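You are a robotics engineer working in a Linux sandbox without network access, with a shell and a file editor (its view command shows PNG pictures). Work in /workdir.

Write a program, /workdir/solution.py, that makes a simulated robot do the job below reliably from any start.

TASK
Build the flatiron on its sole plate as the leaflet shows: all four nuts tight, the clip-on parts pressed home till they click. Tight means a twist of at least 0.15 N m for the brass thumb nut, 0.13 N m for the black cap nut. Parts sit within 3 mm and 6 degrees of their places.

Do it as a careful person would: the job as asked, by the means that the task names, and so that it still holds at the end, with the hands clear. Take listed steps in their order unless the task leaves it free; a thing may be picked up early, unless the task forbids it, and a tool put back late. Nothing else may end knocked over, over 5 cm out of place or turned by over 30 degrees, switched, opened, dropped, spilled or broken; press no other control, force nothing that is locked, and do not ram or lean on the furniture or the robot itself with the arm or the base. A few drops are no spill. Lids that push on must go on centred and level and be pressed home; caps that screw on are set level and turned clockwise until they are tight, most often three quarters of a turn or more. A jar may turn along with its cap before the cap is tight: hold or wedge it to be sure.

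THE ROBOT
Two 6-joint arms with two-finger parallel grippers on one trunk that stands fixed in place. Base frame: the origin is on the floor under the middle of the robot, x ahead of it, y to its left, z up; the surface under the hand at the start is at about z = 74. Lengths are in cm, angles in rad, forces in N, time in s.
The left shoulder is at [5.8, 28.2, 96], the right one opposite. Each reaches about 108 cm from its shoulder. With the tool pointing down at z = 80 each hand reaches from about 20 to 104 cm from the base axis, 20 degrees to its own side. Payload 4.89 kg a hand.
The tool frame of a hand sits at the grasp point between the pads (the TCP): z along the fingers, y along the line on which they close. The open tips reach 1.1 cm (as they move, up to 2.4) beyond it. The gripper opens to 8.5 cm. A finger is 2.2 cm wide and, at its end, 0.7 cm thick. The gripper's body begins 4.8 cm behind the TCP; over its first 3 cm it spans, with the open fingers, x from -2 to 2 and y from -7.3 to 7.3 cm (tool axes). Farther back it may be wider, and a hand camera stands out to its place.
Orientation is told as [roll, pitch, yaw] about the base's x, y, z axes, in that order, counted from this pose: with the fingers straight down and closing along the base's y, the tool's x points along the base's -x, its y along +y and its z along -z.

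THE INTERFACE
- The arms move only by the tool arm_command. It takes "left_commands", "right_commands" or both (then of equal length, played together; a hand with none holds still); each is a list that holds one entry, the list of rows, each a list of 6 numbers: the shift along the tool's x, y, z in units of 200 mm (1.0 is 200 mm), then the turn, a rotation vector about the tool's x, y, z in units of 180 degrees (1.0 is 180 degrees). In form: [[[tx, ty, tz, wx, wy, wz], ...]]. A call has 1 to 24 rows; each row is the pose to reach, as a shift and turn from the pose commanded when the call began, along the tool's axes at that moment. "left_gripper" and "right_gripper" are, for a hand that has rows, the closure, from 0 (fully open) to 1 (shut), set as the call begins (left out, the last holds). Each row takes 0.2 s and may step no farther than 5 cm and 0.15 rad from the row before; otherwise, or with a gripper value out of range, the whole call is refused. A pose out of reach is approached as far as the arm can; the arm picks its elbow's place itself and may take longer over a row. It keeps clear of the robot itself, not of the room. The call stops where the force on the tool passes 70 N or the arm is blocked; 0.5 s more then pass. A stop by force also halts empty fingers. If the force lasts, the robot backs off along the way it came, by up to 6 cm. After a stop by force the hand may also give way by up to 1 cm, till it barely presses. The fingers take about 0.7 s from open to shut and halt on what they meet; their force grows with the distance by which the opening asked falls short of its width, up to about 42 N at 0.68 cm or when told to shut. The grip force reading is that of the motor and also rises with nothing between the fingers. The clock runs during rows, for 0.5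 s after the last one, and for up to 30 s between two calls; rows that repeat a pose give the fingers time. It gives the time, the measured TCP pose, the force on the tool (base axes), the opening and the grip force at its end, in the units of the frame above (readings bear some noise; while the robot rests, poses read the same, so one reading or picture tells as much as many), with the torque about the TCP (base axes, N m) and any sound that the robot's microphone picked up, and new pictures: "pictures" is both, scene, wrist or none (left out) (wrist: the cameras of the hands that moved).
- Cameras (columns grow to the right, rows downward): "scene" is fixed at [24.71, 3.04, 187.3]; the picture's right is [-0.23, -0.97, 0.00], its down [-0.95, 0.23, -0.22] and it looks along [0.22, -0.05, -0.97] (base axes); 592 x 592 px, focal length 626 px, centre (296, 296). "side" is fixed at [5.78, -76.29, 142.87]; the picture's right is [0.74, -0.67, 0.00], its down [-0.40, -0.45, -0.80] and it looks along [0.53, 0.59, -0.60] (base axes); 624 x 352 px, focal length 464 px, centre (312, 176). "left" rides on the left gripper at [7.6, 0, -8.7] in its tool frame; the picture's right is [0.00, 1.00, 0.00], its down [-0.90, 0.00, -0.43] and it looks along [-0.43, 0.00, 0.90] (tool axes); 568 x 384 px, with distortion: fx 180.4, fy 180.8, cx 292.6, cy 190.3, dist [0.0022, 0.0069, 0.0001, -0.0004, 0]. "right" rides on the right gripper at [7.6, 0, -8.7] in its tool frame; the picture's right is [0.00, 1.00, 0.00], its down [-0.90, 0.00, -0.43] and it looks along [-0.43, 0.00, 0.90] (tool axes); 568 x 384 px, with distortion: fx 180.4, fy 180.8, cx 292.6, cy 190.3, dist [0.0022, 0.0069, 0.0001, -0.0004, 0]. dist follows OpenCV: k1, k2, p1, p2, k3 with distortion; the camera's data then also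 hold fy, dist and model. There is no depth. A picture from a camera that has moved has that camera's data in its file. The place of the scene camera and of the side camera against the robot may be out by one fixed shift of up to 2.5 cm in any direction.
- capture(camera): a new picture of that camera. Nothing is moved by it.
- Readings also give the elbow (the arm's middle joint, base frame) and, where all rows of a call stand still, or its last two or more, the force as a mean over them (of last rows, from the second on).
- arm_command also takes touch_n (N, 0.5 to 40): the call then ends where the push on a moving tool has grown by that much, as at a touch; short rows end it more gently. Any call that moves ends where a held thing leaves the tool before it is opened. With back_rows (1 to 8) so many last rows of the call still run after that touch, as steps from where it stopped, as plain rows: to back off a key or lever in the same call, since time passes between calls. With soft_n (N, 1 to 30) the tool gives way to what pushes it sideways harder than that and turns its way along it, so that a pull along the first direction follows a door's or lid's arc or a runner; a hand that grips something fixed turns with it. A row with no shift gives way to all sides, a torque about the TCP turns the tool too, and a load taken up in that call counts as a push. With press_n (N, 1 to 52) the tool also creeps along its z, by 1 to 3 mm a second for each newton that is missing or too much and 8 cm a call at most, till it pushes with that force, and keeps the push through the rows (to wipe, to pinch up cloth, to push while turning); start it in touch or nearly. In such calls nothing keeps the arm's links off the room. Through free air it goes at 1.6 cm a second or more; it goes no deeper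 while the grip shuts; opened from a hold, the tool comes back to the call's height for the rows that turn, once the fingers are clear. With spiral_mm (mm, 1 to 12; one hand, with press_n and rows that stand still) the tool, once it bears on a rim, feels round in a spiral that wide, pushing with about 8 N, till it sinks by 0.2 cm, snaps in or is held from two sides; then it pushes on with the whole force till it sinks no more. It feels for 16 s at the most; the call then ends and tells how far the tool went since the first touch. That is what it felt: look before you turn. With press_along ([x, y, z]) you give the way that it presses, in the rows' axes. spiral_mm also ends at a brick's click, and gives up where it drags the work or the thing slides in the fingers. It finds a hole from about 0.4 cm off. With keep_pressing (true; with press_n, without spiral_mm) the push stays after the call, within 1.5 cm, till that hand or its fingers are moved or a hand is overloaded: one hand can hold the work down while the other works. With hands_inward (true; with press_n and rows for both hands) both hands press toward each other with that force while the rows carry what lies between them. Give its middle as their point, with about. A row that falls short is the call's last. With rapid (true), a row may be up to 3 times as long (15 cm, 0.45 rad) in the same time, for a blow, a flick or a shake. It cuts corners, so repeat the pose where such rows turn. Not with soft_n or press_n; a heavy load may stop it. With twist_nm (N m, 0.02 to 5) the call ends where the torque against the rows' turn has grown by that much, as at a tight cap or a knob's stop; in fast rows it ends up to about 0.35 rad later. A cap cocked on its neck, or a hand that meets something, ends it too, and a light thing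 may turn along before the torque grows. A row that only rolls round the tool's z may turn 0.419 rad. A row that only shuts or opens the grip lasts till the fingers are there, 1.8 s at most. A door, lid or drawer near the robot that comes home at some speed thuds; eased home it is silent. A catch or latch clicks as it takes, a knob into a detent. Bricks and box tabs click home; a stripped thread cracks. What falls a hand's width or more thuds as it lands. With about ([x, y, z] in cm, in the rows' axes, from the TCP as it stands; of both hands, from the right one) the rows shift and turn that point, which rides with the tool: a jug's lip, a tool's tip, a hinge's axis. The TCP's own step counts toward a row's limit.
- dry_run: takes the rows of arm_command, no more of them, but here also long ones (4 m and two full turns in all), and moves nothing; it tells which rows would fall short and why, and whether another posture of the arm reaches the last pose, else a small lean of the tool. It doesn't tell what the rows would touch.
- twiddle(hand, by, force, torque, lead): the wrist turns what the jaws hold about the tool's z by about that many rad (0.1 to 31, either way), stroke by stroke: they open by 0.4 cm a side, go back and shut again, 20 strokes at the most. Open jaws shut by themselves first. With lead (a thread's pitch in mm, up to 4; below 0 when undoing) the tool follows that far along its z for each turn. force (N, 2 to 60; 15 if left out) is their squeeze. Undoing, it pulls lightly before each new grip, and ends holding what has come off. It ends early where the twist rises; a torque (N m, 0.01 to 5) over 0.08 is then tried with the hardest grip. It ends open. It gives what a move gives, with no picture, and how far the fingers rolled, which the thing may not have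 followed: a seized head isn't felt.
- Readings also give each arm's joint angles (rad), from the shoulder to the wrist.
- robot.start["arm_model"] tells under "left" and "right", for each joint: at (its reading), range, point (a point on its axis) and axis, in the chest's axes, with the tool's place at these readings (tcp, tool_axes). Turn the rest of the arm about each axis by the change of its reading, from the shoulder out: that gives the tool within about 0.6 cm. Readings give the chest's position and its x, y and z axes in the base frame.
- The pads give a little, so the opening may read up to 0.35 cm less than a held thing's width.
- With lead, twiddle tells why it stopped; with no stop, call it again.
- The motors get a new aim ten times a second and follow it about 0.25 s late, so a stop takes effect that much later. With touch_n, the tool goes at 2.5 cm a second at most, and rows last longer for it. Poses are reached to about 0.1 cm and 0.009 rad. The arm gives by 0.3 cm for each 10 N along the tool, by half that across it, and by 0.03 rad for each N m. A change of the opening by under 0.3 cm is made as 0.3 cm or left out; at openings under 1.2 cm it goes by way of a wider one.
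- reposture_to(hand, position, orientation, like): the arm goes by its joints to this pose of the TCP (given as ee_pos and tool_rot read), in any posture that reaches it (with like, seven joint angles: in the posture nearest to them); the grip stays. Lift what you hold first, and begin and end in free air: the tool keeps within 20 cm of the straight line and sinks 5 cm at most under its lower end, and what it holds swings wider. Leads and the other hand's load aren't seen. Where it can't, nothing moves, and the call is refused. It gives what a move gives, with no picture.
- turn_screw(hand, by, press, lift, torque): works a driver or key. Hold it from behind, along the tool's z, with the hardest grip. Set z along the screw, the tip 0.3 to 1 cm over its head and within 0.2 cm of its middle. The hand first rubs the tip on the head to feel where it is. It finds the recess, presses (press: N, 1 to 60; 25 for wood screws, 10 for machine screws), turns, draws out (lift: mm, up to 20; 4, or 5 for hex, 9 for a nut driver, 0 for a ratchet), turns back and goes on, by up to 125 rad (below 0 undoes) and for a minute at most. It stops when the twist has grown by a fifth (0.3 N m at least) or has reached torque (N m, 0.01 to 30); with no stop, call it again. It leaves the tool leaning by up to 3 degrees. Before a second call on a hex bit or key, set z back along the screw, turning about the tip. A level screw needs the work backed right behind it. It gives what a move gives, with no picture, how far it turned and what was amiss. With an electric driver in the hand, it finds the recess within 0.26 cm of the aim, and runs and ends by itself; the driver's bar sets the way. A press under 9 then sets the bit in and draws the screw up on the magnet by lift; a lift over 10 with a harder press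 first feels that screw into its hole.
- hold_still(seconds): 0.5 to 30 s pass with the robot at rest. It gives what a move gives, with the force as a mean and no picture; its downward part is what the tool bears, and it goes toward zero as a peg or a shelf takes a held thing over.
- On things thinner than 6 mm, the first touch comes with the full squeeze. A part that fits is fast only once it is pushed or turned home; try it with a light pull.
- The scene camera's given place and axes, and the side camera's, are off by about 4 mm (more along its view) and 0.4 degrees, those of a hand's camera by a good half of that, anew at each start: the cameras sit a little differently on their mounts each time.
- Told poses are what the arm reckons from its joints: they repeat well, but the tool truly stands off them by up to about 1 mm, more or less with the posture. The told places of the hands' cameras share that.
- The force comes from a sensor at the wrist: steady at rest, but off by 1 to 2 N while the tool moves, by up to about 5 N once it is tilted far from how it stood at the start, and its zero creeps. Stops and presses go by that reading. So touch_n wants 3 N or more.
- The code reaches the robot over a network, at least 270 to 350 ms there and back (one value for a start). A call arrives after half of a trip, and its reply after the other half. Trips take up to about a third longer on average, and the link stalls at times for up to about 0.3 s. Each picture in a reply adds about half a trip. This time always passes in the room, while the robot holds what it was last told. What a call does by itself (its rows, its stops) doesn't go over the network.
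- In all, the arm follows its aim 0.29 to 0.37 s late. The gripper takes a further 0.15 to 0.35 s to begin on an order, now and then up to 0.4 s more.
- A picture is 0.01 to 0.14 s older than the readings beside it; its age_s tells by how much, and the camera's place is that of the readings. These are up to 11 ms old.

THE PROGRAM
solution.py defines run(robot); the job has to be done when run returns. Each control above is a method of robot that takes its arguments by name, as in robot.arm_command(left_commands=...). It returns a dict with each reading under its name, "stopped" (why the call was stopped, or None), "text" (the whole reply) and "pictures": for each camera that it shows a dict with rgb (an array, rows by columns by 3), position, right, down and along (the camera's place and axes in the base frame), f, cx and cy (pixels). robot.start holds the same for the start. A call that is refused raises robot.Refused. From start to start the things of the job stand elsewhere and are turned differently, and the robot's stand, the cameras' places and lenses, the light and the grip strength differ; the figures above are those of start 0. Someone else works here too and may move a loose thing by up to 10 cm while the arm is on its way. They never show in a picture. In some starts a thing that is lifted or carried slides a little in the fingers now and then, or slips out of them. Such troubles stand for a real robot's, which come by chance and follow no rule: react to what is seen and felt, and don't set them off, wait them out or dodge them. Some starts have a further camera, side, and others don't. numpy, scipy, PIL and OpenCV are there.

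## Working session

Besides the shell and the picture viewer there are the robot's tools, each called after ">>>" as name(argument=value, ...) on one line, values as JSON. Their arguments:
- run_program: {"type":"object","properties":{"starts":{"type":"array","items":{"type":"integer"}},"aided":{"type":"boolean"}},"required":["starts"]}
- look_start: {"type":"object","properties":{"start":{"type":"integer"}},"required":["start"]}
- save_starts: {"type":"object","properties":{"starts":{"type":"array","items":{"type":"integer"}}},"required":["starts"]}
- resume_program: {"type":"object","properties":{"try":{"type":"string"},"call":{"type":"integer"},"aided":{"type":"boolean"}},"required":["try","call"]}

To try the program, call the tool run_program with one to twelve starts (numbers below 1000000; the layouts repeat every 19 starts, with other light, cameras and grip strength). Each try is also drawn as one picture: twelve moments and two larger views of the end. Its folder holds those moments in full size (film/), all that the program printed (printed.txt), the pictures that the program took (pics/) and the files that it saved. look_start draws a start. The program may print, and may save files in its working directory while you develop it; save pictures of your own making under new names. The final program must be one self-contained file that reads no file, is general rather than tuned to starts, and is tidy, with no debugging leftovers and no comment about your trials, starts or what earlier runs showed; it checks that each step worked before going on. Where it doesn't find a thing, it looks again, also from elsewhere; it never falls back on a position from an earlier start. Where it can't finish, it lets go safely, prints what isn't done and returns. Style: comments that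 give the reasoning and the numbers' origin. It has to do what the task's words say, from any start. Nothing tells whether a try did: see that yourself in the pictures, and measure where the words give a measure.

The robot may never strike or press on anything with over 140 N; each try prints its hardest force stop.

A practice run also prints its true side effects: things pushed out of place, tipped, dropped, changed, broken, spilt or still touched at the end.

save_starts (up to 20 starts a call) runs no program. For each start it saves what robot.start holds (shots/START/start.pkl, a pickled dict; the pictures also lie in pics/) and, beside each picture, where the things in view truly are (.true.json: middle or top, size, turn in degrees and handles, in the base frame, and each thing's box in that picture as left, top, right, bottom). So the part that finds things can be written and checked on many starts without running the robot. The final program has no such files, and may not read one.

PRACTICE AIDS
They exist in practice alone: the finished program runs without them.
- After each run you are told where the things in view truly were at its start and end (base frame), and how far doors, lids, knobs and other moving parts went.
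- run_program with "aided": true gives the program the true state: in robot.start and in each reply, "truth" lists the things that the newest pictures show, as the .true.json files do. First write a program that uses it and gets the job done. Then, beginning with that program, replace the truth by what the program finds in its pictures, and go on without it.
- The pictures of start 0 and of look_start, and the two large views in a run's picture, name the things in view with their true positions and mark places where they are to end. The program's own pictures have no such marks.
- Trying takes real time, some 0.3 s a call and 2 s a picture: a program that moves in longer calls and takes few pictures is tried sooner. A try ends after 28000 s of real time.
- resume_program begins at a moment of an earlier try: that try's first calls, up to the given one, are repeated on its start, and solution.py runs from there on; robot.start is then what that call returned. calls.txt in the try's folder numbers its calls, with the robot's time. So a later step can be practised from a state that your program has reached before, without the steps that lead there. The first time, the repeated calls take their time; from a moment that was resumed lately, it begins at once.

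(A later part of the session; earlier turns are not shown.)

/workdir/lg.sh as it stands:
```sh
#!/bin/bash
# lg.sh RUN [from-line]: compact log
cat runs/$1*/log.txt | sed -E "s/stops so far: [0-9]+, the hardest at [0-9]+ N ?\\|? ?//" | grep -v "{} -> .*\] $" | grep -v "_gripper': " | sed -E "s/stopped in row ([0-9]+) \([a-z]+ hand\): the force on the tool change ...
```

>>> run_program(starts=[135,137,140,141,142,143,145,146,147,148,149,151])

```text
start 135: the program ran to its end; ended at 2460 s after 847 calls; force stops 0; side effects: none; picture: runs/024_start135/film.png
truly, at the start (base frame, cm): heating element middle [40.0, 16.3, 76.0], turned -90.0 degrees; insulating plate middle [50.5, 16.3, 76.0], turned -90.0 degrees; pressure plate middle [37.2, 7.0, 75.9], turned -54.0 degrees; steel cover middle [60.8, -42.9, 76.6], turned -90.0 degrees; handle deck middle [48.8, -42.4, 76.1], turned -90.0 degrees; brass thumb nut middle [32.6, -24.1, 75.0], turned 97.0 degrees; brass thumb nut middle [57.4, 7.3, 75.4], turned 31.0 degrees; thermal fuse middle [40.5, -10.5, 76.1], turned -90.0 degrees; terminal block middle [50.9, -26.9, 75.4], turned 169.0 degrees; thermostat middle [60.9, -14.4, 75.8], turned -158.0 degrees; black cap nut middle [37.5, -4.4, 75.7], turned 40.0 degrees; black cap nut middle [60.6, -1.8, 75.7], turned -179.0 degrees; heat dial middle [58.1, 16.9, 75.5], turned -113.0 degrees; iron handle middle [39.5, -36.1, 76.3], turned 98.0 degrees; heel rest middle [63.4, -30.1, 75.6], turned -93.0 degrees; cord guard middle [31.9, -39.9, 74.7], turned 42.0 degrees
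truly, at the end (base frame, cm): heating element middle [52.7, -12.8, 75.8], turned -90.0 degrees; insulating plate middle [52.6, -12.9, 76.2], turned -90.0 degrees; pressure plate middle [52.6, -12.8, 77.0], turned -90.0 degrees; steel cover middle [52.7, -14.1, 77.3], turned -90.0 degrees; handle deck middle [52.7, -13.6, 79.4], turned -90.0 degrees; brass thumb nut middle [52.7, -8.5, 77.5], turned 111.0 degrees; brass thumb nut middle [52.6, -17.3, 77.5], turned -76.0 degrees; thermal fuse middle [50.5, -10.8, 77.4], turned -90.0 degrees; terminal block middle [52.6, -6.2, 77.7], turned -90.0 degrees; thermostat middle [52.6, -12.8, 78.9], turned -90.0 degrees; black cap nut middle [52.7, -8.5, 80.6], turned -41.0 degrees; black cap nut middle [52.6, -17.3, 80.6], turned 123.0 degrees; heat dial middle [52.6, -12.8, 80.6], turned -91.0 degrees; iron handle middle [52.7, -12.0, 82.6], turned -90.0 degrees; heel rest middle [52.8, -4.3, 82.4], turned -90.0 degrees; cord guard middle [52.8, -6.3, 87.1], turned 37.0 degrees
the flatiron is built

start 137: the program ran to its end; ended at 2677 s after 860 calls; force stops 0; side effects: none; picture: runs/024_start137/film.png
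truly, at the start (base frame, cm): heating element middle [55.0, 16.3, 76.0], turned -90.0 degrees; insulating plate middle [65.5, 16.3, 76.0], turned -90.0 degrees; pressure plate middle [79.4, 12.3, 76.4], turned 143.0 degrees; steel cover middle [80.6, -46.9, 76.6], turned -160.0 degrees; handle deck middle [63.8, -42.4, 76.1], turned -90.0 degrees; brass thumb nut middle [51.6, -5.1, 75.4], turned -5.0 degrees; brass thumb nut middle [49.4, -31.4, 75.4], turned -96.0 degrees; thermal fuse middle [55.5, -10.5, 76.1], turned -90.0 degrees; terminal block middle [50.2, -39.6, 75.4], turned -120.0 degrees; thermostat middle [78.9, -21.0, 75.8], turned 39.0 degrees; black cap nut middle [82.3, 2.0, 75.7], turned -26.0 degrees; black cap nut middle [50.5, -19.3, 75.7], turned 125.0 degrees; heat dial middle [71.4, -28.2, 75.5], turned -98.0 degrees; iron handle middle [60.8, -37.0, 77.3], turned -94.0 degrees; heel rest middle [78.1, -34.0, 75.6], turned -78.0 degrees; cord guard middle [55.4, -5.8, 75.6], turned -96.0 degrees
truly, at the end (base frame, cm): heating element middle [67.5, -12.8, 75.8], turned -91.0 degrees; insulating plate middle [67.4, -12.8, 76.2], turned -91.0 degrees; pressure plate middle [67.5, -12.8, 77.0], turned -90.0 degrees; steel cover middle [80.6, -46.9, 76.6], turned -160.0 degrees; handle deck middle [63.8, -42.4, 76.1], turned -90.0 degrees; brass thumb nut middle [67.5, -17.2, 77.5], turned -11.0 degrees; brass thumb nut middle [67.5, -8.4, 77.5], turned -80.0 degrees; thermal fuse middle [57.0, -20.8, 75.3], turned 0.0 degrees; terminal block middle [67.5, -6.2, 77.7], turned -90.0 degrees; thermostat middle [78.9, -21.0, 75.8], turned 39.0 degrees; black cap nut middle [82.3, 2.0, 75.7], turned -26.0 degrees; black cap nut middle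 [50.5, -19.3, 75.7], turned 125.0 degrees; heat dial middle [71.4, -28.2, 75.5], turned -98.0 degrees; iron handle middle [60.8, -37.0, 77.3], turned -94.0 degrees; heel rest middle [78.1, -34.0, 75.6], turned -80.0 degrees; cord guard middle [55.4, -5.8, 75.6], turned -96.0 degrees
the fuse does not stay upright; starting over with the fuse
the fingers missed the fuse; starting over with the fuse
the fuse does not stay upright; starting over with the fuse
the fuse does not stay upright; starting over with the fuse
out of time

start 140: the program ran to its end; ended at 2751 s after 986 calls; force stops 0; side effects: none; picture: runs/024_start140/film.png
truly, at the start (base frame, cm): heating element middle [55.0, 21.3, 76.0], turned -90.0 degrees; insulating plate middle [65.5, 21.3, 76.0], turned -90.0 degrees; pressure plate middle [80.9, 7.8, 75.5], turned 67.0 degrees; steel cover middle [82.4, -41.3, 76.6], turned -21.0 degrees; handle deck middle [63.8, -37.4, 76.1], turned -90.0 degrees; brass thumb nut middle [47.9, -19.1, 75.0], turned 86.0 degrees; brass thumb nut middle [77.1, -0.1, 75.4], turned -21.0 degrees; thermal fuse middle [55.5, -5.5, 76.1], turned -90.0 degrees; terminal block middle [50.7, -1.0, 75.4], turned -112.0 degrees; thermostat middle [70.1, 5.9, 75.8], turned 102.0 degrees; black cap nut middle [57.5, -16.0, 75.7], turned -173.0 degrees; black cap nut middle [72.2, -22.9, 75.7], turned -24.0 degrees; heat dial middle [48.6, -7.2, 75.4], turned 71.0 degrees; iron handle middle [53.9, -43.2, 76.3], turned 104.0 degrees; heel rest middle [82.1, -15.8, 75.6], turned -172.0 degrees; cord guard middle [75.8, -19.6, 75.6], turned 132.0 degrees
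truly, at the end (base frame, cm): heating element middle [67.6, -7.8, 75.8], turned -90.0 degrees; insulating plate middle [67.7, -7.7, 76.2], turned -90.0 degrees; pressure plate middle [67.7, -7.7, 77.0], turned -90.0 degrees; steel cover middle [67.6, -8.9, 77.3], turned -90.0 degrees; handle deck middle [67.6, -8.4, 79.4], turned -90.0 degrees; brass thumb nut middle [67.7, -3.3, 77.5], turned 94.0 degrees; brass thumb nut middle [67.6, -12.1, 77.5], turned -70.0 degrees; thermal fuse middle [65.5, -5.7, 77.4], turned 90.0 degrees; terminal block middle [67.7, -1.1, 77.7], turned 90.0 degrees; thermostat middle [67.7, -7.7, 78.9], turned -90.0 degrees; black cap nut middle [67.7, -3.3, 80.6], turned -149.0 degrees; black cap nut middle [67.6, -12.1, 80.6], turned -62.0 degrees; heat dial middle [67.7, -7.7, 80.6], turned -90.0 degrees; iron handle middle [67.6, -6.8, 82.6], turned -90.0 degrees; heel rest middle [82.2, -15.8, 75.6], turned -172.0 degrees; cord guard middle [75.7, -19.8, 75.6], turned -157.0 degrees
the fingers missed the fuse; starting over with the fuse
the fingers met something beside the heel rest; starting over with the heel rest
the fingers met something beside the heel rest; starting over with the heel rest
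the fingers met something beside the heel rest; starting over with the heel rest
the fingers met something beside the heel rest; starting over with the heel rest
the fingers met something beside the heel rest; starting over with the heel rest
the fingers met something beside the heel rest; starting over with the heel rest
not fitted: heel rest, cord guard

start 141: the program ran to its end; ended at 2478 s after 918 calls; force stops 0; side effects: none; picture: runs/024_start141/film.png
truly, at the start (base frame, cm): heating element middle [50.0, 21.3, 76.0], turned -90.0 degrees; insulating plate middle [60.5, 21.3, 76.0], turned -90.0 degrees; pressure plate middle [74.6, 30.5, 76.1], turned 67.0 degrees; steel cover middle [70.8, -37.9, 76.6], turned -90.0 degrees; handle deck middle [58.8, -37.4, 76.1], turned -90.0 degrees; brass thumb nut middle [43.2, 19.8, 75.0], turned 155.0 degrees; brass thumb nut middle [46.7, -12.7, 75.4], turned 144.0 degrees; thermal fuse middle [50.5, -5.5, 76.1], turned -90.0 degrees; terminal block middle [41.8, -4.6, 74.5], turned 180.0 degrees; thermostat middle [43.9, -23.7, 75.2], turned 87.0 degrees; black cap nut middle [77.4, 3.5, 75.7], turned 149.0 degrees; black cap nut middle [44.7, -17.3, 75.7], turned 122.0 degrees; heat dial middle [53.2, 1.6, 75.5], turned -165.0 degrees; iron handle middle [46.9, -34.5, 76.3], turned -46.0 degrees; heel rest middle [75.5, -18.3, 75.6], turned 113.0 degrees; cord guard middle [69.5, 15.4, 75.6], turned -117.0 degrees
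truly, at the end (base frame, cm): heating element middle [62.6, -7.7, 75.8], turned -91.0 degrees; insulating plate middle [62.6, -7.8, 76.2], turned -90.0 degrees; pressure plate middle [62.6, -7.7, 77.0], turned -90.0 degrees; steel cover middle [62.6, -9.0, 77.3], turned -90.0 degrees; handle deck middle [62.6, -8.5, 79.4], turned -90.0 degrees; brass thumb nut middle [62.6, -3.3, 77.5], turned 126.0 degrees; brass thumb nut middle [62.6, -12.1, 77.5], turned 119.0 degrees; terminal block middle [62.6, -1.0, 77.7], turned 90.0 degrees; thermostat middle [62.6, -7.7, 78.9], turned 90.0 degrees; black cap nut middle [62.6, -3.3, 80.6], turned 147.0 degrees; black cap nut middle [62.6, -12.1, 80.6], turned 161.0 degrees; heat dial middle [62.6, -7.7, 80.6], turned -90.0 degrees; iron handle middle [62.6, -7.0, 82.6], turned -90.0 degrees; heel rest middle [62.7, 0.7, 82.4], turned -90.0 degrees; cord guard middle [62.7, -1.2, 87.1], turned 34.0 degrees; pilot lamp lens middle [62.6, -14.3, 86.0], turned 57.0 degrees
the deck slipped out of the fingers; starting over with the deck
the dial is not to be seen; starting over with the dial
the flatiron is built

start 142: the program ran to its end; ended at 3022 s after 1134 calls; force stops 0; side effects: none; picture: runs/024_start142/film.png
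truly, at the start (base frame, cm): heating element middle [50.0, 36.3, 76.0], turned -90.0 degrees; insulating plate middle [60.5, 36.3, 76.0], turned -90.0 degrees; pressure plate middle [76.9, 38.1, 75.9], turned -37.0 degrees; steel cover middle [79.0, -26.6, 76.6], turned 10.0 degrees; handle deck middle [58.8, -22.4, 76.1], turned -90.0 degrees; brass thumb nut middle [70.1, 24.0, 75.4], turned -75.0 degrees; brass thumb nut middle [79.2, 3.5, 75.0], turned 92.0 degrees; thermal fuse middle [50.5, 9.5, 76.1], turned -90.0 degrees; terminal block middle [54.2, 13.2, 75.4], turned 13.0 degrees; thermostat middle [62.2, 21.5, 75.8], turned 165.0 degrees; black cap nut middle [55.5, 21.5, 75.7], turned 58.0 degrees; black cap nut middle [68.0, -7.0, 75.7], turned 15.0 degrees; heat dial middle [73.8, 14.2, 75.5], turned 113.0 degrees; iron handle middle [46.3, -19.8, 76.3], turned 112.0 degrees; heel rest middle [58.1, -8.2, 75.6], turned 19.0 degrees; cord guard middle [53.9, 2.6, 75.6], turned -154.0 degrees
truly, at the end (base frame, cm): heating element middle [62.7, 7.2, 75.8], turned -90.0 degrees; insulating plate middle [62.7, 7.3, 76.2], turned -90.0 degrees; pressure plate middle [62.7, 7.3, 77.0], turned -90.0 degrees; steel cover middle [62.6, 6.1, 77.3], turned -90.0 degrees; handle deck middle [62.6, 6.6, 79.4], turned -90.0 degrees; brass thumb nut middle [62.6, 2.8, 77.5], turned -101.0 degrees; brass thumb nut middle [62.6, 11.6, 77.5], turned 102.0 degrees; thermal fuse middle [60.5, 9.2, 77.4], turned 90.0 degrees; terminal block middle [62.7, 13.9, 77.7], turned 90.0 degrees; thermostat middle [62.7, 7.3, 78.9], turned 90.0 degrees; black cap nut middle [62.6, 2.8, 80.6], turned 4.0 degrees; black cap nut middle [62.6, 11.6, 80.6], turned 7.0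 degrees; heat dial middle [62.7, 7.3, 80.6], turned -90.0 degrees; iron handle middle [62.6, 8.2, 82.6], turned -90.0 degrees; heel rest middle [62.6, 15.9, 82.4], turned -90.0 degrees; cord guard middle [62.6, 13.9, 87.1], turned 172.0 degrees
the brass nut slipped out of the fingers; starting over with the brass nut
the fuse slipped out of the fingers; starting over with the fuse
the fingers missed the fuse; starting over with the fuse
the fuse slipped out of the fingers; starting over with the fuse
the cap nut neither tightens nor comes off; starting over with the cap nut
the flatiron is built

start 143: the program ran to its end; ended at 2613 s after 910 calls; force stops 0; side effects: none; picture: runs/024_start143/film.png
truly, at the start (base frame, cm): heating element middle [55.0, 21.3, 76.0], turned -90.0 degrees; insulating plate middle [65.5, 21.3, 76.0], turned -90.0 degrees; pressure plate middle [77.3, 26.3, 76.2], turned -23.0 degrees; steel cover middle [83.2, -44.1, 76.6], turned -65.0 degrees; handle deck middle [63.8, -37.4, 76.1], turned -90.0 degrees; brass thumb nut middle [76.0, -11.3, 75.4], turned -21.0 degrees; brass thumb nut middle [59.7, -7.3, 75.4], turned 167.0 degrees; thermal fuse middle [55.5, -5.5, 76.1], turned -90.0 degrees; terminal block middle [76.9, -28.3, 75.4], turned 17.0 degrees; thermostat middle [73.0, -25.7, 75.8], turned 40.0 degrees; black cap nut middle [78.3, 13.2, 75.7], turned 28.0 degrees; black cap nut middle [51.7, -7.3, 75.7], turned -103.0 degrees; heat dial middle [57.1, -15.9, 75.5], turned -59.0 degrees; iron handle middle [58.9, -24.4, 76.3], turned 0.0 degrees; heel rest middle [63.1, 5.7, 75.6], turned 31.0 degrees; cord guard middle [85.9, 18.3, 74.7], turned -138.0 degrees
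truly, at the end (base frame, cm): heating element middle [67.7, -7.6, 75.8], turned -90.0 degrees; insulating plate middle [67.7, -7.7, 76.2], turned -90.0 degrees; pressure plate middle [67.7, -7.7, 77.0], turned -90.0 degrees; steel cover middle [67.7, -8.9, 77.3], turned -90.0 degrees; handle deck middle [67.7, -8.3, 79.4], turned -90.0 degrees; brass thumb nut middle [67.7, -3.3, 77.5], turned -29.0 degrees; brass thumb nut middle [67.7, -12.1, 77.5], turned 108.0 degrees; terminal block middle [67.7, -1.1, 77.7], turned -90.0 degrees; thermostat middle [67.7, -7.7, 78.9], turned 90.0 degrees; black cap nut middle [67.7, -12.1, 80.6], turned -50.0 degrees; black cap nut middle [67.7, -3.3, 80.6], turned -86.0 degrees; heat dial middle [67.7, -7.7, 80.6], turned -90.0 degrees; iron handle middle [67.7, -6.8, 82.6], turned -90.0 degrees; heel rest middle [67.7, 0.9, 82.4], turned 90.0 degrees; cord guard middle [67.7, -1.0, 87.1], turned 60.0 degrees; pilot lamp lens middle [67.7, -14.1, 86.0], turned 7.0 degrees
the brass nut neither tightens nor comes off; starting over with the brass nut
the deck slipped out of the fingers; starting over with the deck
the flatiron is built

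start 145: the program ran to its end; ended at 2659 s after 948 calls; force stops 0; side effects: none; picture: runs/024_start145/film.png
truly, at the start (base frame, cm): heating element middle [40.0, 31.3, 76.0], turned -90.0 degrees; insulating plate middle [50.5, 31.3, 76.0], turned -90.0 degrees; pressure plate middle [58.2, 42.6, 75.5], turned 167.0 degrees; steel cover middle [63.8, -27.6, 76.6], turned -113.0 degrees; handle deck middle [48.8, -27.4, 76.1], turned -90.0 degrees; brass thumb nut middle [44.7, -3.2, 75.4], turned 124.0 degrees; brass thumb nut middle [44.8, 3.4, 75.4], turned 0.0 degrees; thermal fuse middle [40.5, 4.5, 76.1], turned -90.0 degrees; terminal block middle [34.9, 15.3, 75.4], turned -145.0 degrees; thermostat middle [41.9, -20.5, 75.8], turned 177.0 degrees; black cap nut middle [55.1, 20.3, 75.7], turned 83.0 degrees; black cap nut middle [56.1, 26.0, 75.7], turned 98.0 degrees; heat dial middle [68.9, 24.7, 75.3], turned -154.0 degrees; iron handle middle [36.3, -15.8, 76.3], turned -158.0 degrees; heel rest middle [67.0, 11.0, 75.6], turned 4.0 degrees; cord guard middle [31.0, -2.0, 74.7], turned -22.0 degrees
truly, at the end (base frame, cm): heating element middle [52.7, 2.3, 75.8], turned -90.0 degrees; insulating plate middle [52.7, 2.3, 76.2], turned -90.0 degrees; pressure plate middle [52.6, 2.3, 77.0], turned -90.0 degrees; steel cover middle [52.7, 0.9, 77.3], turned -90.0 degrees; handle deck middle [52.7, 1.4, 79.4], turned -90.0 degrees; brass thumb nut middle [52.6, 6.6, 77.5], turned 72.0 degrees; brass thumb nut middle [52.6, -2.2, 77.5], turned -11.0 degrees; terminal block middle [52.6, 8.9, 77.7], turned 90.0 degrees; thermostat middle [52.6, 2.3, 78.9], turned 90.0 degrees; black cap nut middle [52.6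, -2.2, 80.6], turned 42.0 degrees; black cap nut middle [52.6, 6.6, 80.6], turned 73.0 degrees; heat dial middle [52.6, 2.3, 80.6], turned -91.0 degrees; iron handle middle [52.7, 3.0, 82.6], turned -90.0 degrees; heel rest middle [52.7, 10.7, 82.4], turned 90.0 degrees; cord guard middle [52.7, 8.7, 87.1], turned 21.0 degrees; pilot lamp lens middle [52.7, -4.4, 86.0], turned 161.0 degrees
there is no way to take the pressure plate; starting over with the pressure plate
there is no way to take the pressure plate; starting over with the pressure plate
the flatiron is built

start 146: the program ran to its end; ended at 2454 s after 891 calls; force stops 0; side effects: none; picture: runs/024_start146/film.png
truly, at the start (base frame, cm): heating element middle [50.0, 26.3, 76.0], turned -90.0 degrees; insulating plate middle [60.5, 26.3, 76.0], turned -90.0 degrees; pressure plate middle [69.0, 32.3, 76.4], turned 97.0 degrees; steel cover middle [70.8, -32.9, 76.6], turned -90.0 degrees; handle deck middle [58.8, -32.4, 76.1], turned -90.0 degrees; brass thumb nut middle [77.5, -5.8, 75.4], turned -127.0 degrees; brass thumb nut middle [60.4, 14.9, 75.4], turned -131.0 degrees; thermal fuse middle [50.5, -0.5, 76.1], turned -90.0 degrees; terminal block middle [46.5, -11.8, 75.4], turned 24.0 degrees; thermostat middle [78.8, -21.1, 75.8], turned 105.0 degrees; black cap nut middle [77.6, 12.4, 75.7], turned -164.0 degrees; black cap nut middle [71.3, -11.6, 75.7], turned 1.0 degrees; heat dial middle [50.3, -6.2, 75.5], turned 30.0 degrees; iron handle middle [45.5, -32.8, 76.3], turned 116.0 degrees; heel rest middle [70.9, 10.9, 75.6], turned 51.0 degrees; cord guard middle [78.1, -13.7, 75.6], turned -74.0 degrees
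truly, at the end (base frame, cm): heating element middle [62.6, -2.8, 75.8], turned -90.0 degrees; insulating plate middle [62.6, -2.9, 76.2], turned -90.0 degrees; pressure plate middle [62.6, -2.9, 77.0], turned -90.0 degrees; steel cover middle [62.5, -4.1, 77.3], turned -90.0 degrees; handle deck middle [62.5, -3.5, 79.4], turned -90.0 degrees; brass thumb nut middle [62.6, -7.2, 77.5], turned -129.0 degrees; brass thumb nut middle [62.6, 1.6, 77.5], turned -158.0 degrees; terminal block middle [62.6, 3.8, 77.7], turned -90.0 degrees; thermostat middle [62.6, -2.9, 78.9], turned 90.0 degrees; black cap nut middle [62.6, 1.6, 80.6], turned 179.0 degrees; black cap nut middle [62.6, -7.2, 80.6], turned 4.0 degrees; heat dial middle [62.6, -2.9, 80.6], turned -90.0 degrees; iron handle middle [62.5, -1.9, 82.6], turned -90.0 degrees; heel rest middle [62.5, 5.8, 82.4], turned 90.0 degrees; cord guard middle [62.5, 3.8, 87.1], turned -57.0 degrees; pilot lamp lens middle [62.5, -9.3, 86.0], turned -94.0 degrees
the lamp has moved; starting over with the lamp
the flatiron is built

start 147: the program ran to its end; ended at 2418 s after 846 calls; force stops 0; side effects: none; picture: runs/024_start147/film.png
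truly, at the start (base frame, cm): heating element middle [55.0, 21.3, 76.0], turned -90.0 degrees; insulating plate middle [65.5, 21.3, 76.0], turned -90.0 degrees; pressure plate middle [77.1, 31.4, 75.9], turned -145.0 degrees; steel cover middle [77.4, -39.7, 76.6], turned 82.0 degrees; handle deck middle [63.8, -37.4, 76.1], turned -90.0 degrees; brass thumb nut middle [47.9, 20.0, 75.0], turned -160.0 degrees; brass thumb nut middle [76.4, -9.8, 75.4], turned 121.0 degrees; thermal fuse middle [55.5, -5.5, 76.1], turned -90.0 degrees; terminal block middle [50.1, -9.4, 75.4], turned -180.0 degrees; thermostat middle [51.5, -18.5, 75.8], turned 43.0 degrees; black cap nut middle [79.7, 10.9, 75.7], turned 135.0 degrees; black cap nut middle [79.0, -15.8, 75.7], turned -90.0 degrees; heat dial middle [60.7, 6.1, 75.5], turned -171.0 degrees; iron handle middle [50.9, -37.2, 76.5], turned -62.0 degrees; heel rest middle [77.3, 3.3, 75.6], turned 94.0 degrees; cord guard middle [59.9, -3.7, 75.6], turned -2.0 degrees
truly, at the end (base frame, cm): heating element middle [67.7, -7.7, 75.8], turned -90.0 degrees; insulating plate middle [67.7, -7.8, 76.2], turned -90.0 degrees; pressure plate middle [67.6, -7.8, 77.0], turned -90.0 degrees; steel cover middle [67.6, -8.9, 77.3], turned -90.0 degrees; handle deck middle [67.6, -8.4, 79.4], turned -90.0 degrees; brass thumb nut middle [67.6, -12.1, 77.5], turned 155.0 degrees; brass thumb nut middle [67.6, -3.3, 77.5], turned 124.0 degrees; terminal block middle [67.6, -1.1, 77.7], turned -90.0 degrees; thermostat middle [67.6, -7.8, 78.9], turned 90.0 degrees; black cap nut middle [67.6, -12.1, 80.6], turned 116.0 degrees; black cap nut middle [67.6, -3.3, 80.6], turned 128.0 degrees; heat dial middle [67.6, -7.8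, 80.6], turned -90.0 degrees; iron handle middle [67.6, -6.8, 82.6], turned -90.0 degrees; heel rest middle [67.6, 0.9, 82.4], turned 90.0 degrees; cord guard middle [67.6, -1.1, 87.1], turned -9.0 degrees; pilot lamp lens middle [67.6, -14.2, 86.0], turned -134.0 degrees
the heel rest is not where it was; starting over with the heel rest
the flatiron is built

start 148: the program ran to its end; ended at 2655 s after 875 calls; force stops 0; side effects: none; picture: runs/024_start148/film.png
truly, at the start (base frame, cm): heating element middle [50.0, 16.3, 76.0], turned -90.0 degrees; insulating plate middle [60.5, 16.3, 76.0], turned -90.0 degrees; pressure plate middle [71.4, 8.3, 75.9], turned -8.0 degrees; steel cover middle [70.8, -42.9, 76.6], turned -90.0 degrees; handle deck middle [58.8, -42.4, 76.1], turned -90.0 degrees; brass thumb nut middle [56.3, 3.8, 75.4], turned -52.0 degrees; brass thumb nut middle [72.8, -17.2, 75.4], turned 178.0 degrees; thermal fuse middle [50.5, -10.5, 76.1], turned -90.0 degrees; terminal block middle [41.2, -39.8, 74.5], turned -26.0 degrees; thermostat middle [70.4, -27.7, 75.8], turned -17.0 degrees; black cap nut middle [77.4, -20.2, 75.7], turned 47.0 degrees; black cap nut middle [46.8, -20.9, 75.7], turned 82.0 degrees; heat dial middle [46.2, -8.3, 75.5], turned -76.0 degrees; iron handle middle [51.2, -44.7, 76.3], turned 96.0 degrees; heel rest middle [78.8, -28.2, 75.4], turned 0.0 degrees; cord guard middle [57.6, -26.9, 75.6], turned -136.0 degrees
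truly, at the end (base frame, cm): heating element middle [62.6, -13.0, 75.8], turned -90.0 degrees; pressure plate middle [62.6, -12.9, 77.0], turned -90.0 degrees; steel cover middle [62.6, -14.2, 77.3], turned -91.0 degrees; handle deck middle [62.6, -13.7, 79.4], turned -91.0 degrees; brass thumb nut middle [62.6, -8.5, 77.5], turned -52.0 degrees; brass thumb nut middle [62.6, -17.3, 77.5], turned 177.0 degrees; thermal fuse middle [60.4, -10.9, 77.4], turned -90.0 degrees; terminal block middle [62.6, -6.3, 77.7], turned -90.0 degrees; thermostat middle [62.6, -12.9, 78.9], turned -90.0 degrees; black cap nut middle [62.6, -17.3, 80.6], turned 67.0 degrees; black cap nut middle [62.6, -8.5, 80.6], turned 27.0 degrees; heat dial middle [62.6, -12.9, 80.6], turned -91.0 degrees; iron handle middle [62.6, -12.1, 82.6], turned -91.0 degrees; heel rest middle [62.7, -4.4, 82.4], turned 90.0 degrees; cord guard middle [62.6, -6.4, 87.1], turned 158.0 degrees; pilot lamp lens middle [62.5, -19.5, 86.0], turned -150.0 degrees
the brass nut neither tightens nor comes off; starting over with the brass nut
the flatiron is built

start 149: the program ran to its end; ended at 2310 s after 843 calls; force stops 0; side effects: none; picture: runs/024_start149/film.png
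truly, at the start (base frame, cm): heating element middle [50.0, 21.3, 76.0], turned -90.0 degrees; insulating plate middle [60.5, 21.3, 76.0], turned -90.0 degrees; pressure plate middle [79.6, 22.0, 75.5], turned -45.0 degrees; steel cover middle [73.9, -43.2, 76.6], turned -135.0 degrees; handle deck middle [58.8, -37.4, 76.1], turned -90.0 degrees; brass thumb nut middle [45.5, 10.7, 75.4], turned 123.0 degrees; brass thumb nut middle [64.2, 8.8, 75.4], turned -65.0 degrees; thermal fuse middle [50.5, -5.5, 76.1], turned -90.0 degrees; terminal block middle [44.8, -39.1, 75.4], turned 157.0 degrees; thermostat middle [55.4, -25.2, 75.8], turned 115.0 degrees; black cap nut middle [74.1, -21.4, 75.7], turned -153.0 degrees; black cap nut middle [51.8, 11.3, 75.7], turned 6.0 degrees; heat dial middle [78.3, -4.6, 75.5], turned -114.0 degrees; iron handle middle [47.0, -27.6, 76.3], turned -91.0 degrees; heel rest middle [77.9, -16.1, 75.6], turned 2.0 degrees; cord guard middle [46.4, -5.0, 75.6], turned -167.0 degrees
truly, at the end (base frame, cm): heating element middle [62.5, -7.9, 75.8], turned -89.0 degrees; insulating plate middle [62.5, -7.9, 76.2], turned -89.0 degrees; pressure plate middle [62.5, -7.8, 77.0], turned -89.0 degrees; steel cover middle [62.6, -9.2, 77.3], turned -90.0 degrees; handle deck middle [62.6, -8.7, 79.4], turned -90.0 degrees; brass thumb nut middle [62.5, -3.5, 77.5], turned 65.0 degrees; brass thumb nut middle [62.6, -12.3, 77.5], turned -88.0 degrees; thermal fuse middle [60.4, -5.9, 77.4], turned -89.0 degrees; terminal block middle [62.4, -1.2, 77.7], turned 90.0 degrees; thermostat middle [62.5, -7.8, 78.9], turned 91.0 degrees; black cap nut middle [62.6, -12.3, 80.6], turned 127.0 degrees; black cap nut middle [62.5, -3.5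, 80.6], turned 7.0 degrees; heat dial middle [62.5, -7.8, 80.6], turned -89.0 degrees; iron handle middle [62.6, -7.1, 82.6], turned -89.0 degrees; heel rest middle [62.5, 0.6, 82.4], turned 91.0 degrees; cord guard middle [62.6, -1.4, 87.1], turned 127.0 degrees
the flatiron is built

start 151: the program ran to its end; ended at 1277 s after 389 calls; force stops 0; side effects: none; picture: runs/024_start151/film.png
truly, at the start (base frame, cm): heating element middle [50.0, 21.3, 76.0], turned -90.0 degrees; insulating plate middle [60.5, 21.3, 76.0], turned -90.0 degrees; pressure plate middle [75.3, 10.2, 75.5], turned -113.0 degrees; steel cover middle [76.3, -42.2, 76.6], turned 44.0 degrees; handle deck middle [58.8, -37.4, 76.1], turned -90.0 degrees; brass thumb nut middle [55.2, 10.7, 75.4], turned -132.0 degrees; brass thumb nut middle [77.6, -16.6, 75.4], turned 48.0 degrees; thermal fuse middle [50.5, -5.5, 76.1], turned -90.0 degrees; terminal block middle [52.8, -12.1, 75.4], turned 4.0 degrees; thermostat middle [43.6, -23.2, 75.1], turned 68.0 degrees; black cap nut middle [54.3, -2.3, 75.7], turned 177.0 degrees; black cap nut middle [41.2, -15.6, 74.8], turned 57.0 degrees; heat dial middle [77.8, -26.9, 75.5], turned 113.0 degrees; iron handle middle [49.5, -36.7, 78.5], turned -90.0 degrees; heel rest middle [70.1, -23.5, 75.6], turned -59.0 degrees; cord guard middle [44.9, -28.4, 75.6], turned -110.0 degrees
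truly, at the end (base frame, cm): heating element middle [62.4, -7.8, 75.8], turned -90.0 degrees; insulating plate middle [62.4, -7.8, 76.2], turned -90.0 degrees; pressure plate middle [62.5, -7.8, 77.0], turned -90.0 degrees; steel cover middle [76.3, -42.2, 76.6], turned 44.0 degrees; handle deck middle [58.8, -37.4, 76.1], turned -90.0 degrees; brass thumb nut middle [62.4, -12.1, 77.5], turned -139.0 degrees; brass thumb nut middle [71.9, -7.6, 75.4], turned 79.0 degrees; thermal fuse middle [50.5, -5.5, 76.1], turned -90.0 degrees; terminal block middle [52.8, -12.1, 75.4], turned -30.0 degrees; thermostat middle [43.6, -23.3, 75.1], turned 67.0 degrees; black cap nut middle [54.3, -2.3, 75.7], turned 177.0 degrees; black cap nut middle [41.2, -15.6, 74.8], turned 57.0 degrees; heat dial middle [77.8, -26.9, 75.5], turned 113.0 degrees; iron handle middle [49.5, -36.7, 78.5], turned -90.0 degrees; heel rest middle [70.1, -23.5, 75.6], turned -63.0 degrees; cord guard middle [44.9, -28.4, 75.6], turned -110.0 degrees
the brass nut neither tightens nor comes off; starting over with the brass nut
there is no way to take the brass nut; starting over with the brass nut
out of time
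```

```bash
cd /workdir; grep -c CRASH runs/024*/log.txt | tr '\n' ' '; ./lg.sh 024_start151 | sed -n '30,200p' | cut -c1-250
```

```text
runs/024_start135/log.txt:0 runs/024_start137/log.txt:0 runs/024_start140/log.txt:0 runs/024_start141/log.txt:0 runs/024_start142/log.txt:0 runs/024_start143/log.txt:0 runs/024_start145/log.txt:0 runs/024_start146/log.txt:0 runs/024_start147/log.txt:0 runs/024_start148/log.txt:0 runs/024_start149/log.txt:0 runs/024_start151/log.txt:0 [130 271s] resync [-0.157 -0.039  0.051] 0.005 moved 0.028
[132 274s] PLACED insulating plate 0.496 0.538 [ 0.014 -0.039 -0.   ] 0.000 other [ 0.005 -0.036 -0.04 ]
[139 286s] resync [ 0.064 -0.049  0.151] 0.006 moved 0.014
[139 286s] inspect pressure plate 0.597 was 0.724 moved 0.024 [75.243 10.15  75.42 ] tilt 0.000
[139 286s] plan left fit 0.202 0.341 lean [0.0, 0.0]
[142 292s] hover pressure plate 0.646 [ 0.015  0.009 -0.   ]
  [143 294s] {'touch_n': 5.0} -> [76.22, 12.4, 76.84] w=7.45 F=[0.4, -0.1, 0.2] M=[0.01, 0.07, 0.0] 
[146 300s] held pressure plate 0.541 0.645 shift [-0.06  -0.015  0.013] turn [-0.007  0.006  0.002]
[150 307s] parent sole plate 0.881 [62.433 -7.753 75.537] [ 0.022 -0.036 -0.012] -1.570
[152 311s] held pressure plate 0.556 0.569 shift [-0.029 -0.003  0.109] turn [ 0.005  0.027 -0.   ]
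  [156 320s] {'touch_n': 5.0} -> [62.45, -5.47, 80.14] w=6.0 F=[-0.1, 0.2, -1.0] M=[-0.02, 0.03, -0.02] TOUCH row 19
[156 320s] lowered [ 0.038 -0.048  1.665]
  [157 324s] {'press_n': 11, } -> [62.49, -5.51, 80.14] w=6.0 F=[0.4, 0.0, 7.3] M=[0.18, 0.04, -0.02] 
[159 326s] held pressure plate 0.366 0.520 shift [-0.036  0.    -0.058] turn [ 0.004  0.04  -0.001]
[159 326s] pushed [ 0.016 -0.037  1.813] [ 0.9 -0.2  4. ]
  [160 330s] {'press_n': 11, , 'spiral_mm': 3} -> [62.39, -5.31, 78.35] w=6.0 F=[0.0, 0.3, -1.1] M=[-0.03, 0.06, -0.01] the left tool went since the first touch: [0.0, 0.15, -1.78] | stopped in row 15 (left hand): it sank and bears again, or is held 
[161 332s] held pressure plate 0.319 0.433 shift [ 0.177 -0.016 -0.142] turn [ 0.004 -0.115  0.006]
[161 332s] spiralled [ 0.017  0.003 -0.08 ] [ 0.5  0.3 -2.3]
[168 343s] PLACED pressure plate 0.473 0.472 [-0.056  0.012 -0.   ] 0.000 other [-0.051 -0.01  -0.04 ]
[174 353s] inspect brass nut 0.991 was 1.023 moved 0.061 [55.155 10.71  75.443] tilt 0.000
[174 353s] plan left fit 0.037 0.042 lean [0.0, 0.0]
[177 359s] hover brass nut 1.031 [-0.033  0.011 -0.   ]
  [178 362s] {'touch_n': 5.0} -> [55.21, 10.7, 77.58] w=3.57 F=[0.1, 0.3, 0.4] M=[-0.06, 0.02, -0.02] 
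[181 368s] held brass nut 1.071 1.178 shift [-0.012 -0.006  0.052] turn [ 0.    -0.005  0.   ]
[185 376s] parent sole plate 0.766 [62.418 -7.726 75.588] [-0.014  0.028  0.051] -1.570
[187 380s] held brass nut 1.177 1.181 shift [-0.01  -0.003  0.02 ] turn [ 0.001 -0.005  0.   ]
  [191 389s] {'touch_n': 5.0} -> [62.52, -12.12, 80.1] w=2.15 F=[0.2, 0.0, 1.0] M=[-0.01, 0.02, -0.01] TOUCH row 24
[191 389s] lowered [0.052 0.006 0.362]
  [196 438s] twiddle {'by': 12.0, 'lead': 0.8, 'torque': 0.22499999999999998} -> [62.33, -12.22, 80.01] w=3.25 F=[0.3, -0.2, 0.1] M=[0.03, 0.05, -0.02] fingers rolled: 12.008 | strokes: 5
  [201 490s] twiddle {'by': 12.0, 'lead': 0.8, 'torque': 0.22499999999999998} -> [62.42, -12.07, 79.99] w=3.25 F=[0.1, -0.1, 0.2] M=[0.0, 0.03, -0.01] fingers rolled: 12.008 | strokes: 5
  [206 542s] twiddle {'by': 12.0, 'lead': 0.8, 'torque': 0.22499999999999998} -> [62.36, -12.01, 79.99] w=3.28 F=[0.1, 0.0, 0.1] M=[0.01, 0.02, -0.02] fingers rolled: 12.008 | strokes: 5
  [211 568s] twiddle {'by': 12.0, 'lead': 0.8, 'torque': 0.22499999999999998} -> [62.43, -12.08, 80.14] w=3.13 F=[0.3, 0.1, 0.1] M=[0.0, 0.07, -0.02] fingers rolled: 2.025 | strokes: 3 | stopped: the twist at the wrist rose to the torque asked for
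  [215 590s] twiddle {'by': 12.0, 'lead': 0.8, 'torque': 0.22499999999999998} -> [62.46, -12.11, 80.48] w=0.43 F=[0.4, -0.5, 0.4] M=[0.08, 0.04, 0.0] fingers rolled: 0.0 | strokes: 1 | stopped: the grip shut on nothing
  [219 660s] twiddle {'by': 12.0, 'lead': 0.8, 'torque': 0.22499999999999998} -> [62.39, -12.14, 80.58] w=1.28 F=[-0.1, 0.0, 0.2] M=[0.01, 0.01, -0.01] fingers rolled: 7.522 | strokes: 9
  [223 733s] twiddle {'by': 12.0, 'lead': 0.8, 'torque': 0.22499999999999998} -> [62.38, -12.09, 80.56] w=1.28 F=[0.1, 0.0, -0.3] M=[0.01, 0.03, -0.02] fingers rolled: 7.54 | strokes: 9
[227 741s] TROUBLE the brass nut neither tightens nor comes off
[228 742s] resync [ 0.223 -0.017  0.98 ] 0.005 moved 0.010
[234 754s] resync [ 0.05 -0.04 -0.99] 0.006 moved 0.149
[235 756s] resync [ 0.05 -0.04 -0.99] 0.006 moved 0.000
[237 759s] resync [-0.24  0.13  0.08] 0.005 moved 0.102
[238 761s] resync [-0.24  0.13  0.08] 0.005 moved 0.000
[254 790s] resync [-0.086 -0.099 -0.06 ] 0.004 moved 0.024
[260 799s] survey 0.486 [60.919 -8.521] [('deck', 1.02), ('handle', 0.69), ('cover', 0.42), ('brass nut', 0.97), ('brass nut', 0.97), ('terminal block', 0.85), ('fuse', 0.81), ('thermostat', 0.67), ('cap nut', 1.01), ('cap nut', 0.68), ('dial', 1.13)
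[262 817s] resync [ 0.11  -0.029  0.069] 0.005 moved 0.041
[266 823s] inspect brass nut 1.057 was 0.974 moved 0.096 [ 77.603 -16.553  75.411] tilt 0.000
[272 834s] inspect brass nut 1.075 was 0.968 moved 0.109 [ 77.594 -16.543  75.415] tilt 0.195
[275 872s] resync [-0.028 -0.135  0.213] 0.007 moved 0.028
[279 878s] inspect brass nut 1.056 was 1.075 moved 0.066 [ 77.563 -16.587  75.452] tilt 0.566
[286 922s] inspect brass nut 1.033 was 1.056 moved 0.085 [ 77.602 -16.54   75.393] tilt 0.000
[293 966s] inspect brass nut 1.080 was 1.033 moved 0.091 [ 77.554 -16.592  75.451] tilt 0.518
[293 966s] TROUBLE there is no way to take the brass nut
[298 990s] resync [ 0.04 -0.13 -0.04] 0.003 moved 0.037
[300 994s] resync [-0.18 -0.11  0.07] 0.007 moved 0.033
[304 1001s] resync [-0.04 -0.13  0.03] 0.005 moved 0.000
[309 1011s] resync [-0.105  0.081  0.01 ] 0.004 moved 0.000
[324 1037s] survey 0.459 [60.945 -8.548] [('deck', 1.02), ('handle', 0.67), ('cover', 0.41), ('brass nut', 0.97), ('terminal block', 0.79), ('fuse', 0.86), ('thermostat', 0.77), ('cap nut', 0.99), ('cap nut', 0.73), ('dial', 1.22), ('lamp', 0.65), ('
[330 1066s] inspect brass nut 1.036 was 0.975 moved 0.065 [ 77.594 -16.529  75.401] tilt 0.000
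[330 1066s] plan right relocate 0.033 0.310 lean [0.0, 0.0]
[333 1101s] hover brass nut 1.063 [-0.004 -0.013 -0.   ]
  [334 1104s] {'touch_n': 5.0} -> [77.62, -16.53, 77.33] w=3.6 F=[-0.2, 0.0, 1.2] M=[0.0, -0.01, -0.01] 
[337 1110s] held brass nut 1.217 1.232 shift [-0.014  0.003  0.028] turn [ 0.001  0.001 -0.   ]
  [339 1116s] {'touch_n': 5.0} -> [74.01, -7.5, 77.36] w=2.12 F=[-0.3, -0.3, 0.8] M=[0.06, -0.03, -0.02] 
[349 1137s] resync [ 0.125 -0.033 -0.049] 0.000 moved 0.116
[350 1138s] resync [ 0.125 -0.033 -0.049] 0.000 moved 0.000
[350 1138s] inspect brass nut 1.015 was 1.036 moved 0.044 [73.924 -7.557 75.44 ] tilt 0.000
[350 1138s] plan left relocate 0.043 0.151 lean [0.0, 0.0]
[353 1174s] hover brass nut 0.992 [-0.041 -0.009 -0.   ]
  [354 1176s] {'touch_n': 5.0} -> [73.92, -7.6, 77.65] w=3.51 F=[0.1, 0.6, 0.4] M=[-0.08, 0.04, 0.01] 
[357 1182s] held brass nut 1.073 1.241 shift [-0.025 -0.005  0.077] turn [-0.001  0.008  0.   ]
  [359 1188s] {'touch_n': 5.0} -> [71.75, -11.53, 77.66] w=2.03 F=[0.3, 0.9, 0.0] M=[-0.11, 0.07, 0.01] 
[369 1206s] inspect brass nut 1.006 was 1.015 moved 0.048 [ 71.927 -11.481  75.44 ] tilt 0.000
[369 1206s] plan right relocate 0.007 0.170 lean [0.0, 0.0]
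[372 1241s] hover brass nut 1.050 [-0.008 -0.003 -0.   ]
  [373 1244s] {'touch_n': 5.0} -> [71.94, -11.51, 77.53] w=3.6 F=[-0.2, 0.1, 0.7] M=[0.0, -0.01, -0.01] 
[376 1249s] held brass nut 0.860 1.102 shift [0.002 0.003 0.067] turn [ 0.002  0.001 -0.   ]
  [378 1256s] {'touch_n': 5.0} -> [71.93, -7.55, 77.57] w=2.15 F=[-0.5, 0.2, 1.3] M=[0.02, -0.11, -0.02] 
[384 1269s] resync [-0.136  0.033  0.039] 0.005 moved 0.086
[385 1270s] resync [-0.126  0.033  0.039] 0.005 moved 0.010
[389 1276s] inspect brass nut 1.006 was 1.006 moved 0.098 [71.876 -7.594 75.44 ] tilt 0.000
[389 1276s] plan left relocate 0.013 0.123 lean [0.0, 0.0]
[389 1276s] BUDGET
```

```bash
cd /workdir; ./lg.sh 024_start137 | awk '/inspect fuse/{f=1} f' | grep -v "touch_n" | cut -c1-200 | head -70
```

```text
[328 952s] inspect fuse 0.853 was 0.611 moved 0.101 [ 55.5   -10.513  76.23 ] tilt 0.000
[328 952s] plan left relocate 0.252 0.327 lean [0.0, 0.0]
[331 987s] hover fuse 0.826 [ 0.004 -0.006 -0.   ]
[335 995s] held fuse 0.506 0.598 shift [-0.014 -0.     0.082] turn [ 0.     0.008 -0.   ]
[347 1020s] inspect fuse 0.856 was 0.853 moved 0.268 [ 54.688 -14.364  75.328] tilt 0.000
[347 1020s] plan right relocate 0.255 0.290 lean [0.0, 0.0]
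[350 1055s] hover fuse 0.846 [-0.008 -0.002 -0.   ]
[354 1064s] held fuse 0.572 0.579 shift [-0.003  0.003  0.008] turn [-0.     0.003  0.   ]
[365 1085s] inspect fuse 0.894 was 0.856 moved 0.079 [ 56.924 -16.383  75.349] tilt 0.000
[365 1085s] plan right relocate 0.088 0.189 lean [0.0, 0.0]
[368 1120s] hover fuse 0.860 [-0.018  0.017 -0.   ]
[372 1128s] held fuse 0.560 0.615 shift [-0.001  0.004  0.042] turn [-0.     0.002  0.001]
[383 1148s] inspect fuse 0.888 was 0.894 moved 0.238 [ 56.92  -20.081  75.37 ] tilt 0.000
[383 1148s] plan right relocate 0.073 0.149 lean [0.0, 0.0]
[386 1182s] hover fuse 0.860 [-0.033  0.063 -0.   ]
[390 1190s] held fuse 0.509 0.531 shift [-0.     0.003  0.036] turn [-0.     0.001  0.   ]
[401 1211s] inspect fuse 0.912 was 0.888 moved 0.112 [ 58.909 -22.216  75.365] tilt 0.000
[401 1211s] plan right relocate 0.065 0.184 lean [0.0, 0.0]
[404 1245s] hover fuse 0.889 [ 0.002 -0.005 -0.   ]
[408 1253s] held fuse 0.541 0.547 shift [-0.002  0.002  0.007] turn [-0.     0.003  0.   ]
[419 1273s] inspect fuse 0.909 was 0.912 moved 0.134 [ 54.918 -22.188  75.365] tilt 0.000
[419 1273s] plan right relocate 0.067 0.183 lean [0.0, 0.0]
[422 1308s] hover fuse 0.865 [-0.033  0.008 -0.   ]
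[426 1316s] held fuse 0.519 0.555 shift [-0.002  0.003 -0.024] turn [-0.     0.001  0.   ]
[431 1327s] TROUBLE the fuse does not stay upright
[444 1347s] resync [ 0.11 -0.06 -0.08] 0.005 moved 0.032
[462 1379s] survey 0.442 [ 65.973 -13.659] [('deck', 0.7), ('cover', 0.44), ('handle', 0.57), ('fuse', 0.65), ('thermostat', 0.66), ('cap nut', 0.67), ('cap nut', 0.61), ('dial', 1.27), ('heel rest', 
[468 1407s] inspect fuse 0.925 was 0.653 moved 0.250 [ 58.876 -22.259  75.359] tilt 0.000
[468 1407s] plan right relocate 0.066 0.180 lean [0.0, 0.0]
[471 1442s] hover fuse 0.889 [-0.014  0.015 -0.   ]
[473 1446s] TROUBLE the fingers missed the fuse
[475 1449s] resync [ 0.034 -0.031  0.522] 0.004 moved 0.000
[482 1462s] resync [ 0.03  0.03 -0.52] 0.004 moved 0.024
[504 1500s] survey 0.428 [ 65.956 -13.335] [('deck', 0.62), ('cover', 0.5), ('handle', 0.4), ('fuse', 0.69), ('thermostat', 0.64), ('cap nut', 0.65), ('dial', 1.29), ('cap nut', 0.57), ('lamp', 0.53),
[510 1531s] inspect fuse 0.927 was 0.691 moved 0.214 [ 58.922 -22.061  75.351] tilt 0.000
[510 1531s] plan right relocate 0.068 0.191 lean [0.54, 0.54]
[513 1566s] hover fuse 0.884 [ 0.028 -0.011 -0.   ]
[517 1574s] held fuse 0.512 0.508 shift [0.001 0.001 0.011] turn [ 0.     0.001 -0.   ]
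[528 1594s] inspect fuse 0.908 was 0.927 moved 0.067 [ 54.993 -22.283  75.327] tilt 0.000
[528 1594s] plan right relocate 0.067 0.199 lean [0.0, 0.0]
[531 1629s] hover fuse 0.888 [ 0.002  0.009 -0.   ]
[535 1637s] held fuse 0.600 0.597 shift [-0.002  0.005  0.006] turn [-0.     0.002  0.001]
[546 1657s] inspect fuse 0.881 was 0.908 moved 0.072 [ 54.982 -18.275  75.34 ] tilt 0.000
[546 1657s] plan right relocate 0.081 0.186 lean [0.0, 0.0]
[549 1691s] resync [0.098 0.065 0.101] 0.002 moved 0.000
[549 1691s] hover fuse 0.860 [-0.008 -0.005 -0.   ]
[553 1699s] held fuse 0.573 0.563 shift [-0.004  0.003 -0.017] turn [-0.     0.003  0.001]
[560 1713s] resync [ 0.104  0.074 -0.027] 0.002 moved 0.046
[564 1721s] inspect fuse 0.903 was 0.881 moved 0.081 [ 54.885 -22.367  75.327] tilt 0.000
[564 1721s] plan right relocate 0.067 0.202 lean [0.0, 0.0]
[567 1755s] hover fuse 0.882 [-0.012  0.    -0.   ]
[571 1763s] held fuse 0.543 0.548 shift [-0.002  0.003  0.015] turn [-0.     0.003  0.   ]
[582 1783s] inspect fuse 0.899 was 0.903 moved 0.096 [ 54.866 -18.318  75.33 ] tilt 0.000
[582 1783s] plan right relocate 0.082 0.184 lean [0.0, 0.0]
[585 1818s] hover fuse 0.888 [ 0.009  0.002 -0.   ]
[589 1826s] held fuse 0.553 0.538 shift [-0.003  0.003  0.007] turn [-0.     0.003  0.   ]
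[600 1846s] inspect fuse 0.863 was 0.899 moved 0.076 [ 54.891 -22.366  75.336] tilt 0.000
[600 1846s] plan right relocate 0.065 0.203 lean [0.0, 0.0]
[603 1880s] hover fuse 0.886 [-0.013  0.035 -0.   ]
[607 1888s] held fuse 0.446 0.566 shift [0.    0.002 0.061] turn [-0.     0.001  0.   ]
[612 1899s] TROUBLE the fuse does not stay upright
[613 1900s] resync [ 0.17  0.04 -0.02] 0.005 moved 0.044
[628 1926s] resync [-0.108 -0.023 -0.071] 0.005 moved 0.060
[643 1949s] survey 0.458 [ 65.97  -13.622] [('deck', 0.78), ('cover', 0.53), ('handle', 0.53), ('fuse', 0.76), ('thermostat', 0.67), ('cap nut', 0.7), ('cap nut', 0.64), ('dial', 1.35), ('lamp', 0.6),
[649 1977s] resync [-0.152 -0.023  0.002] 0.003 moved 0.024
[649 1977s] inspect fuse 0.896 was 0.763 moved 0.149 [ 54.857 -18.306  75.345] tilt 0.000
[649 1977s] plan right relocate 0.082 0.159 lean [0.0, 0.0]
[652 2011s] hover fuse 0.850 [-0.036  0.001 -0.   ]
[656 2019s] held fuse 0.570 0.587 shift [-0.004  0.004 -0.005] turn [-0.     0.004  0.001]
[667 2040s] inspect fuse 0.894 was 0.896 moved 0.109 [ 57.073 -20.662  75.337] tilt 0.000
```

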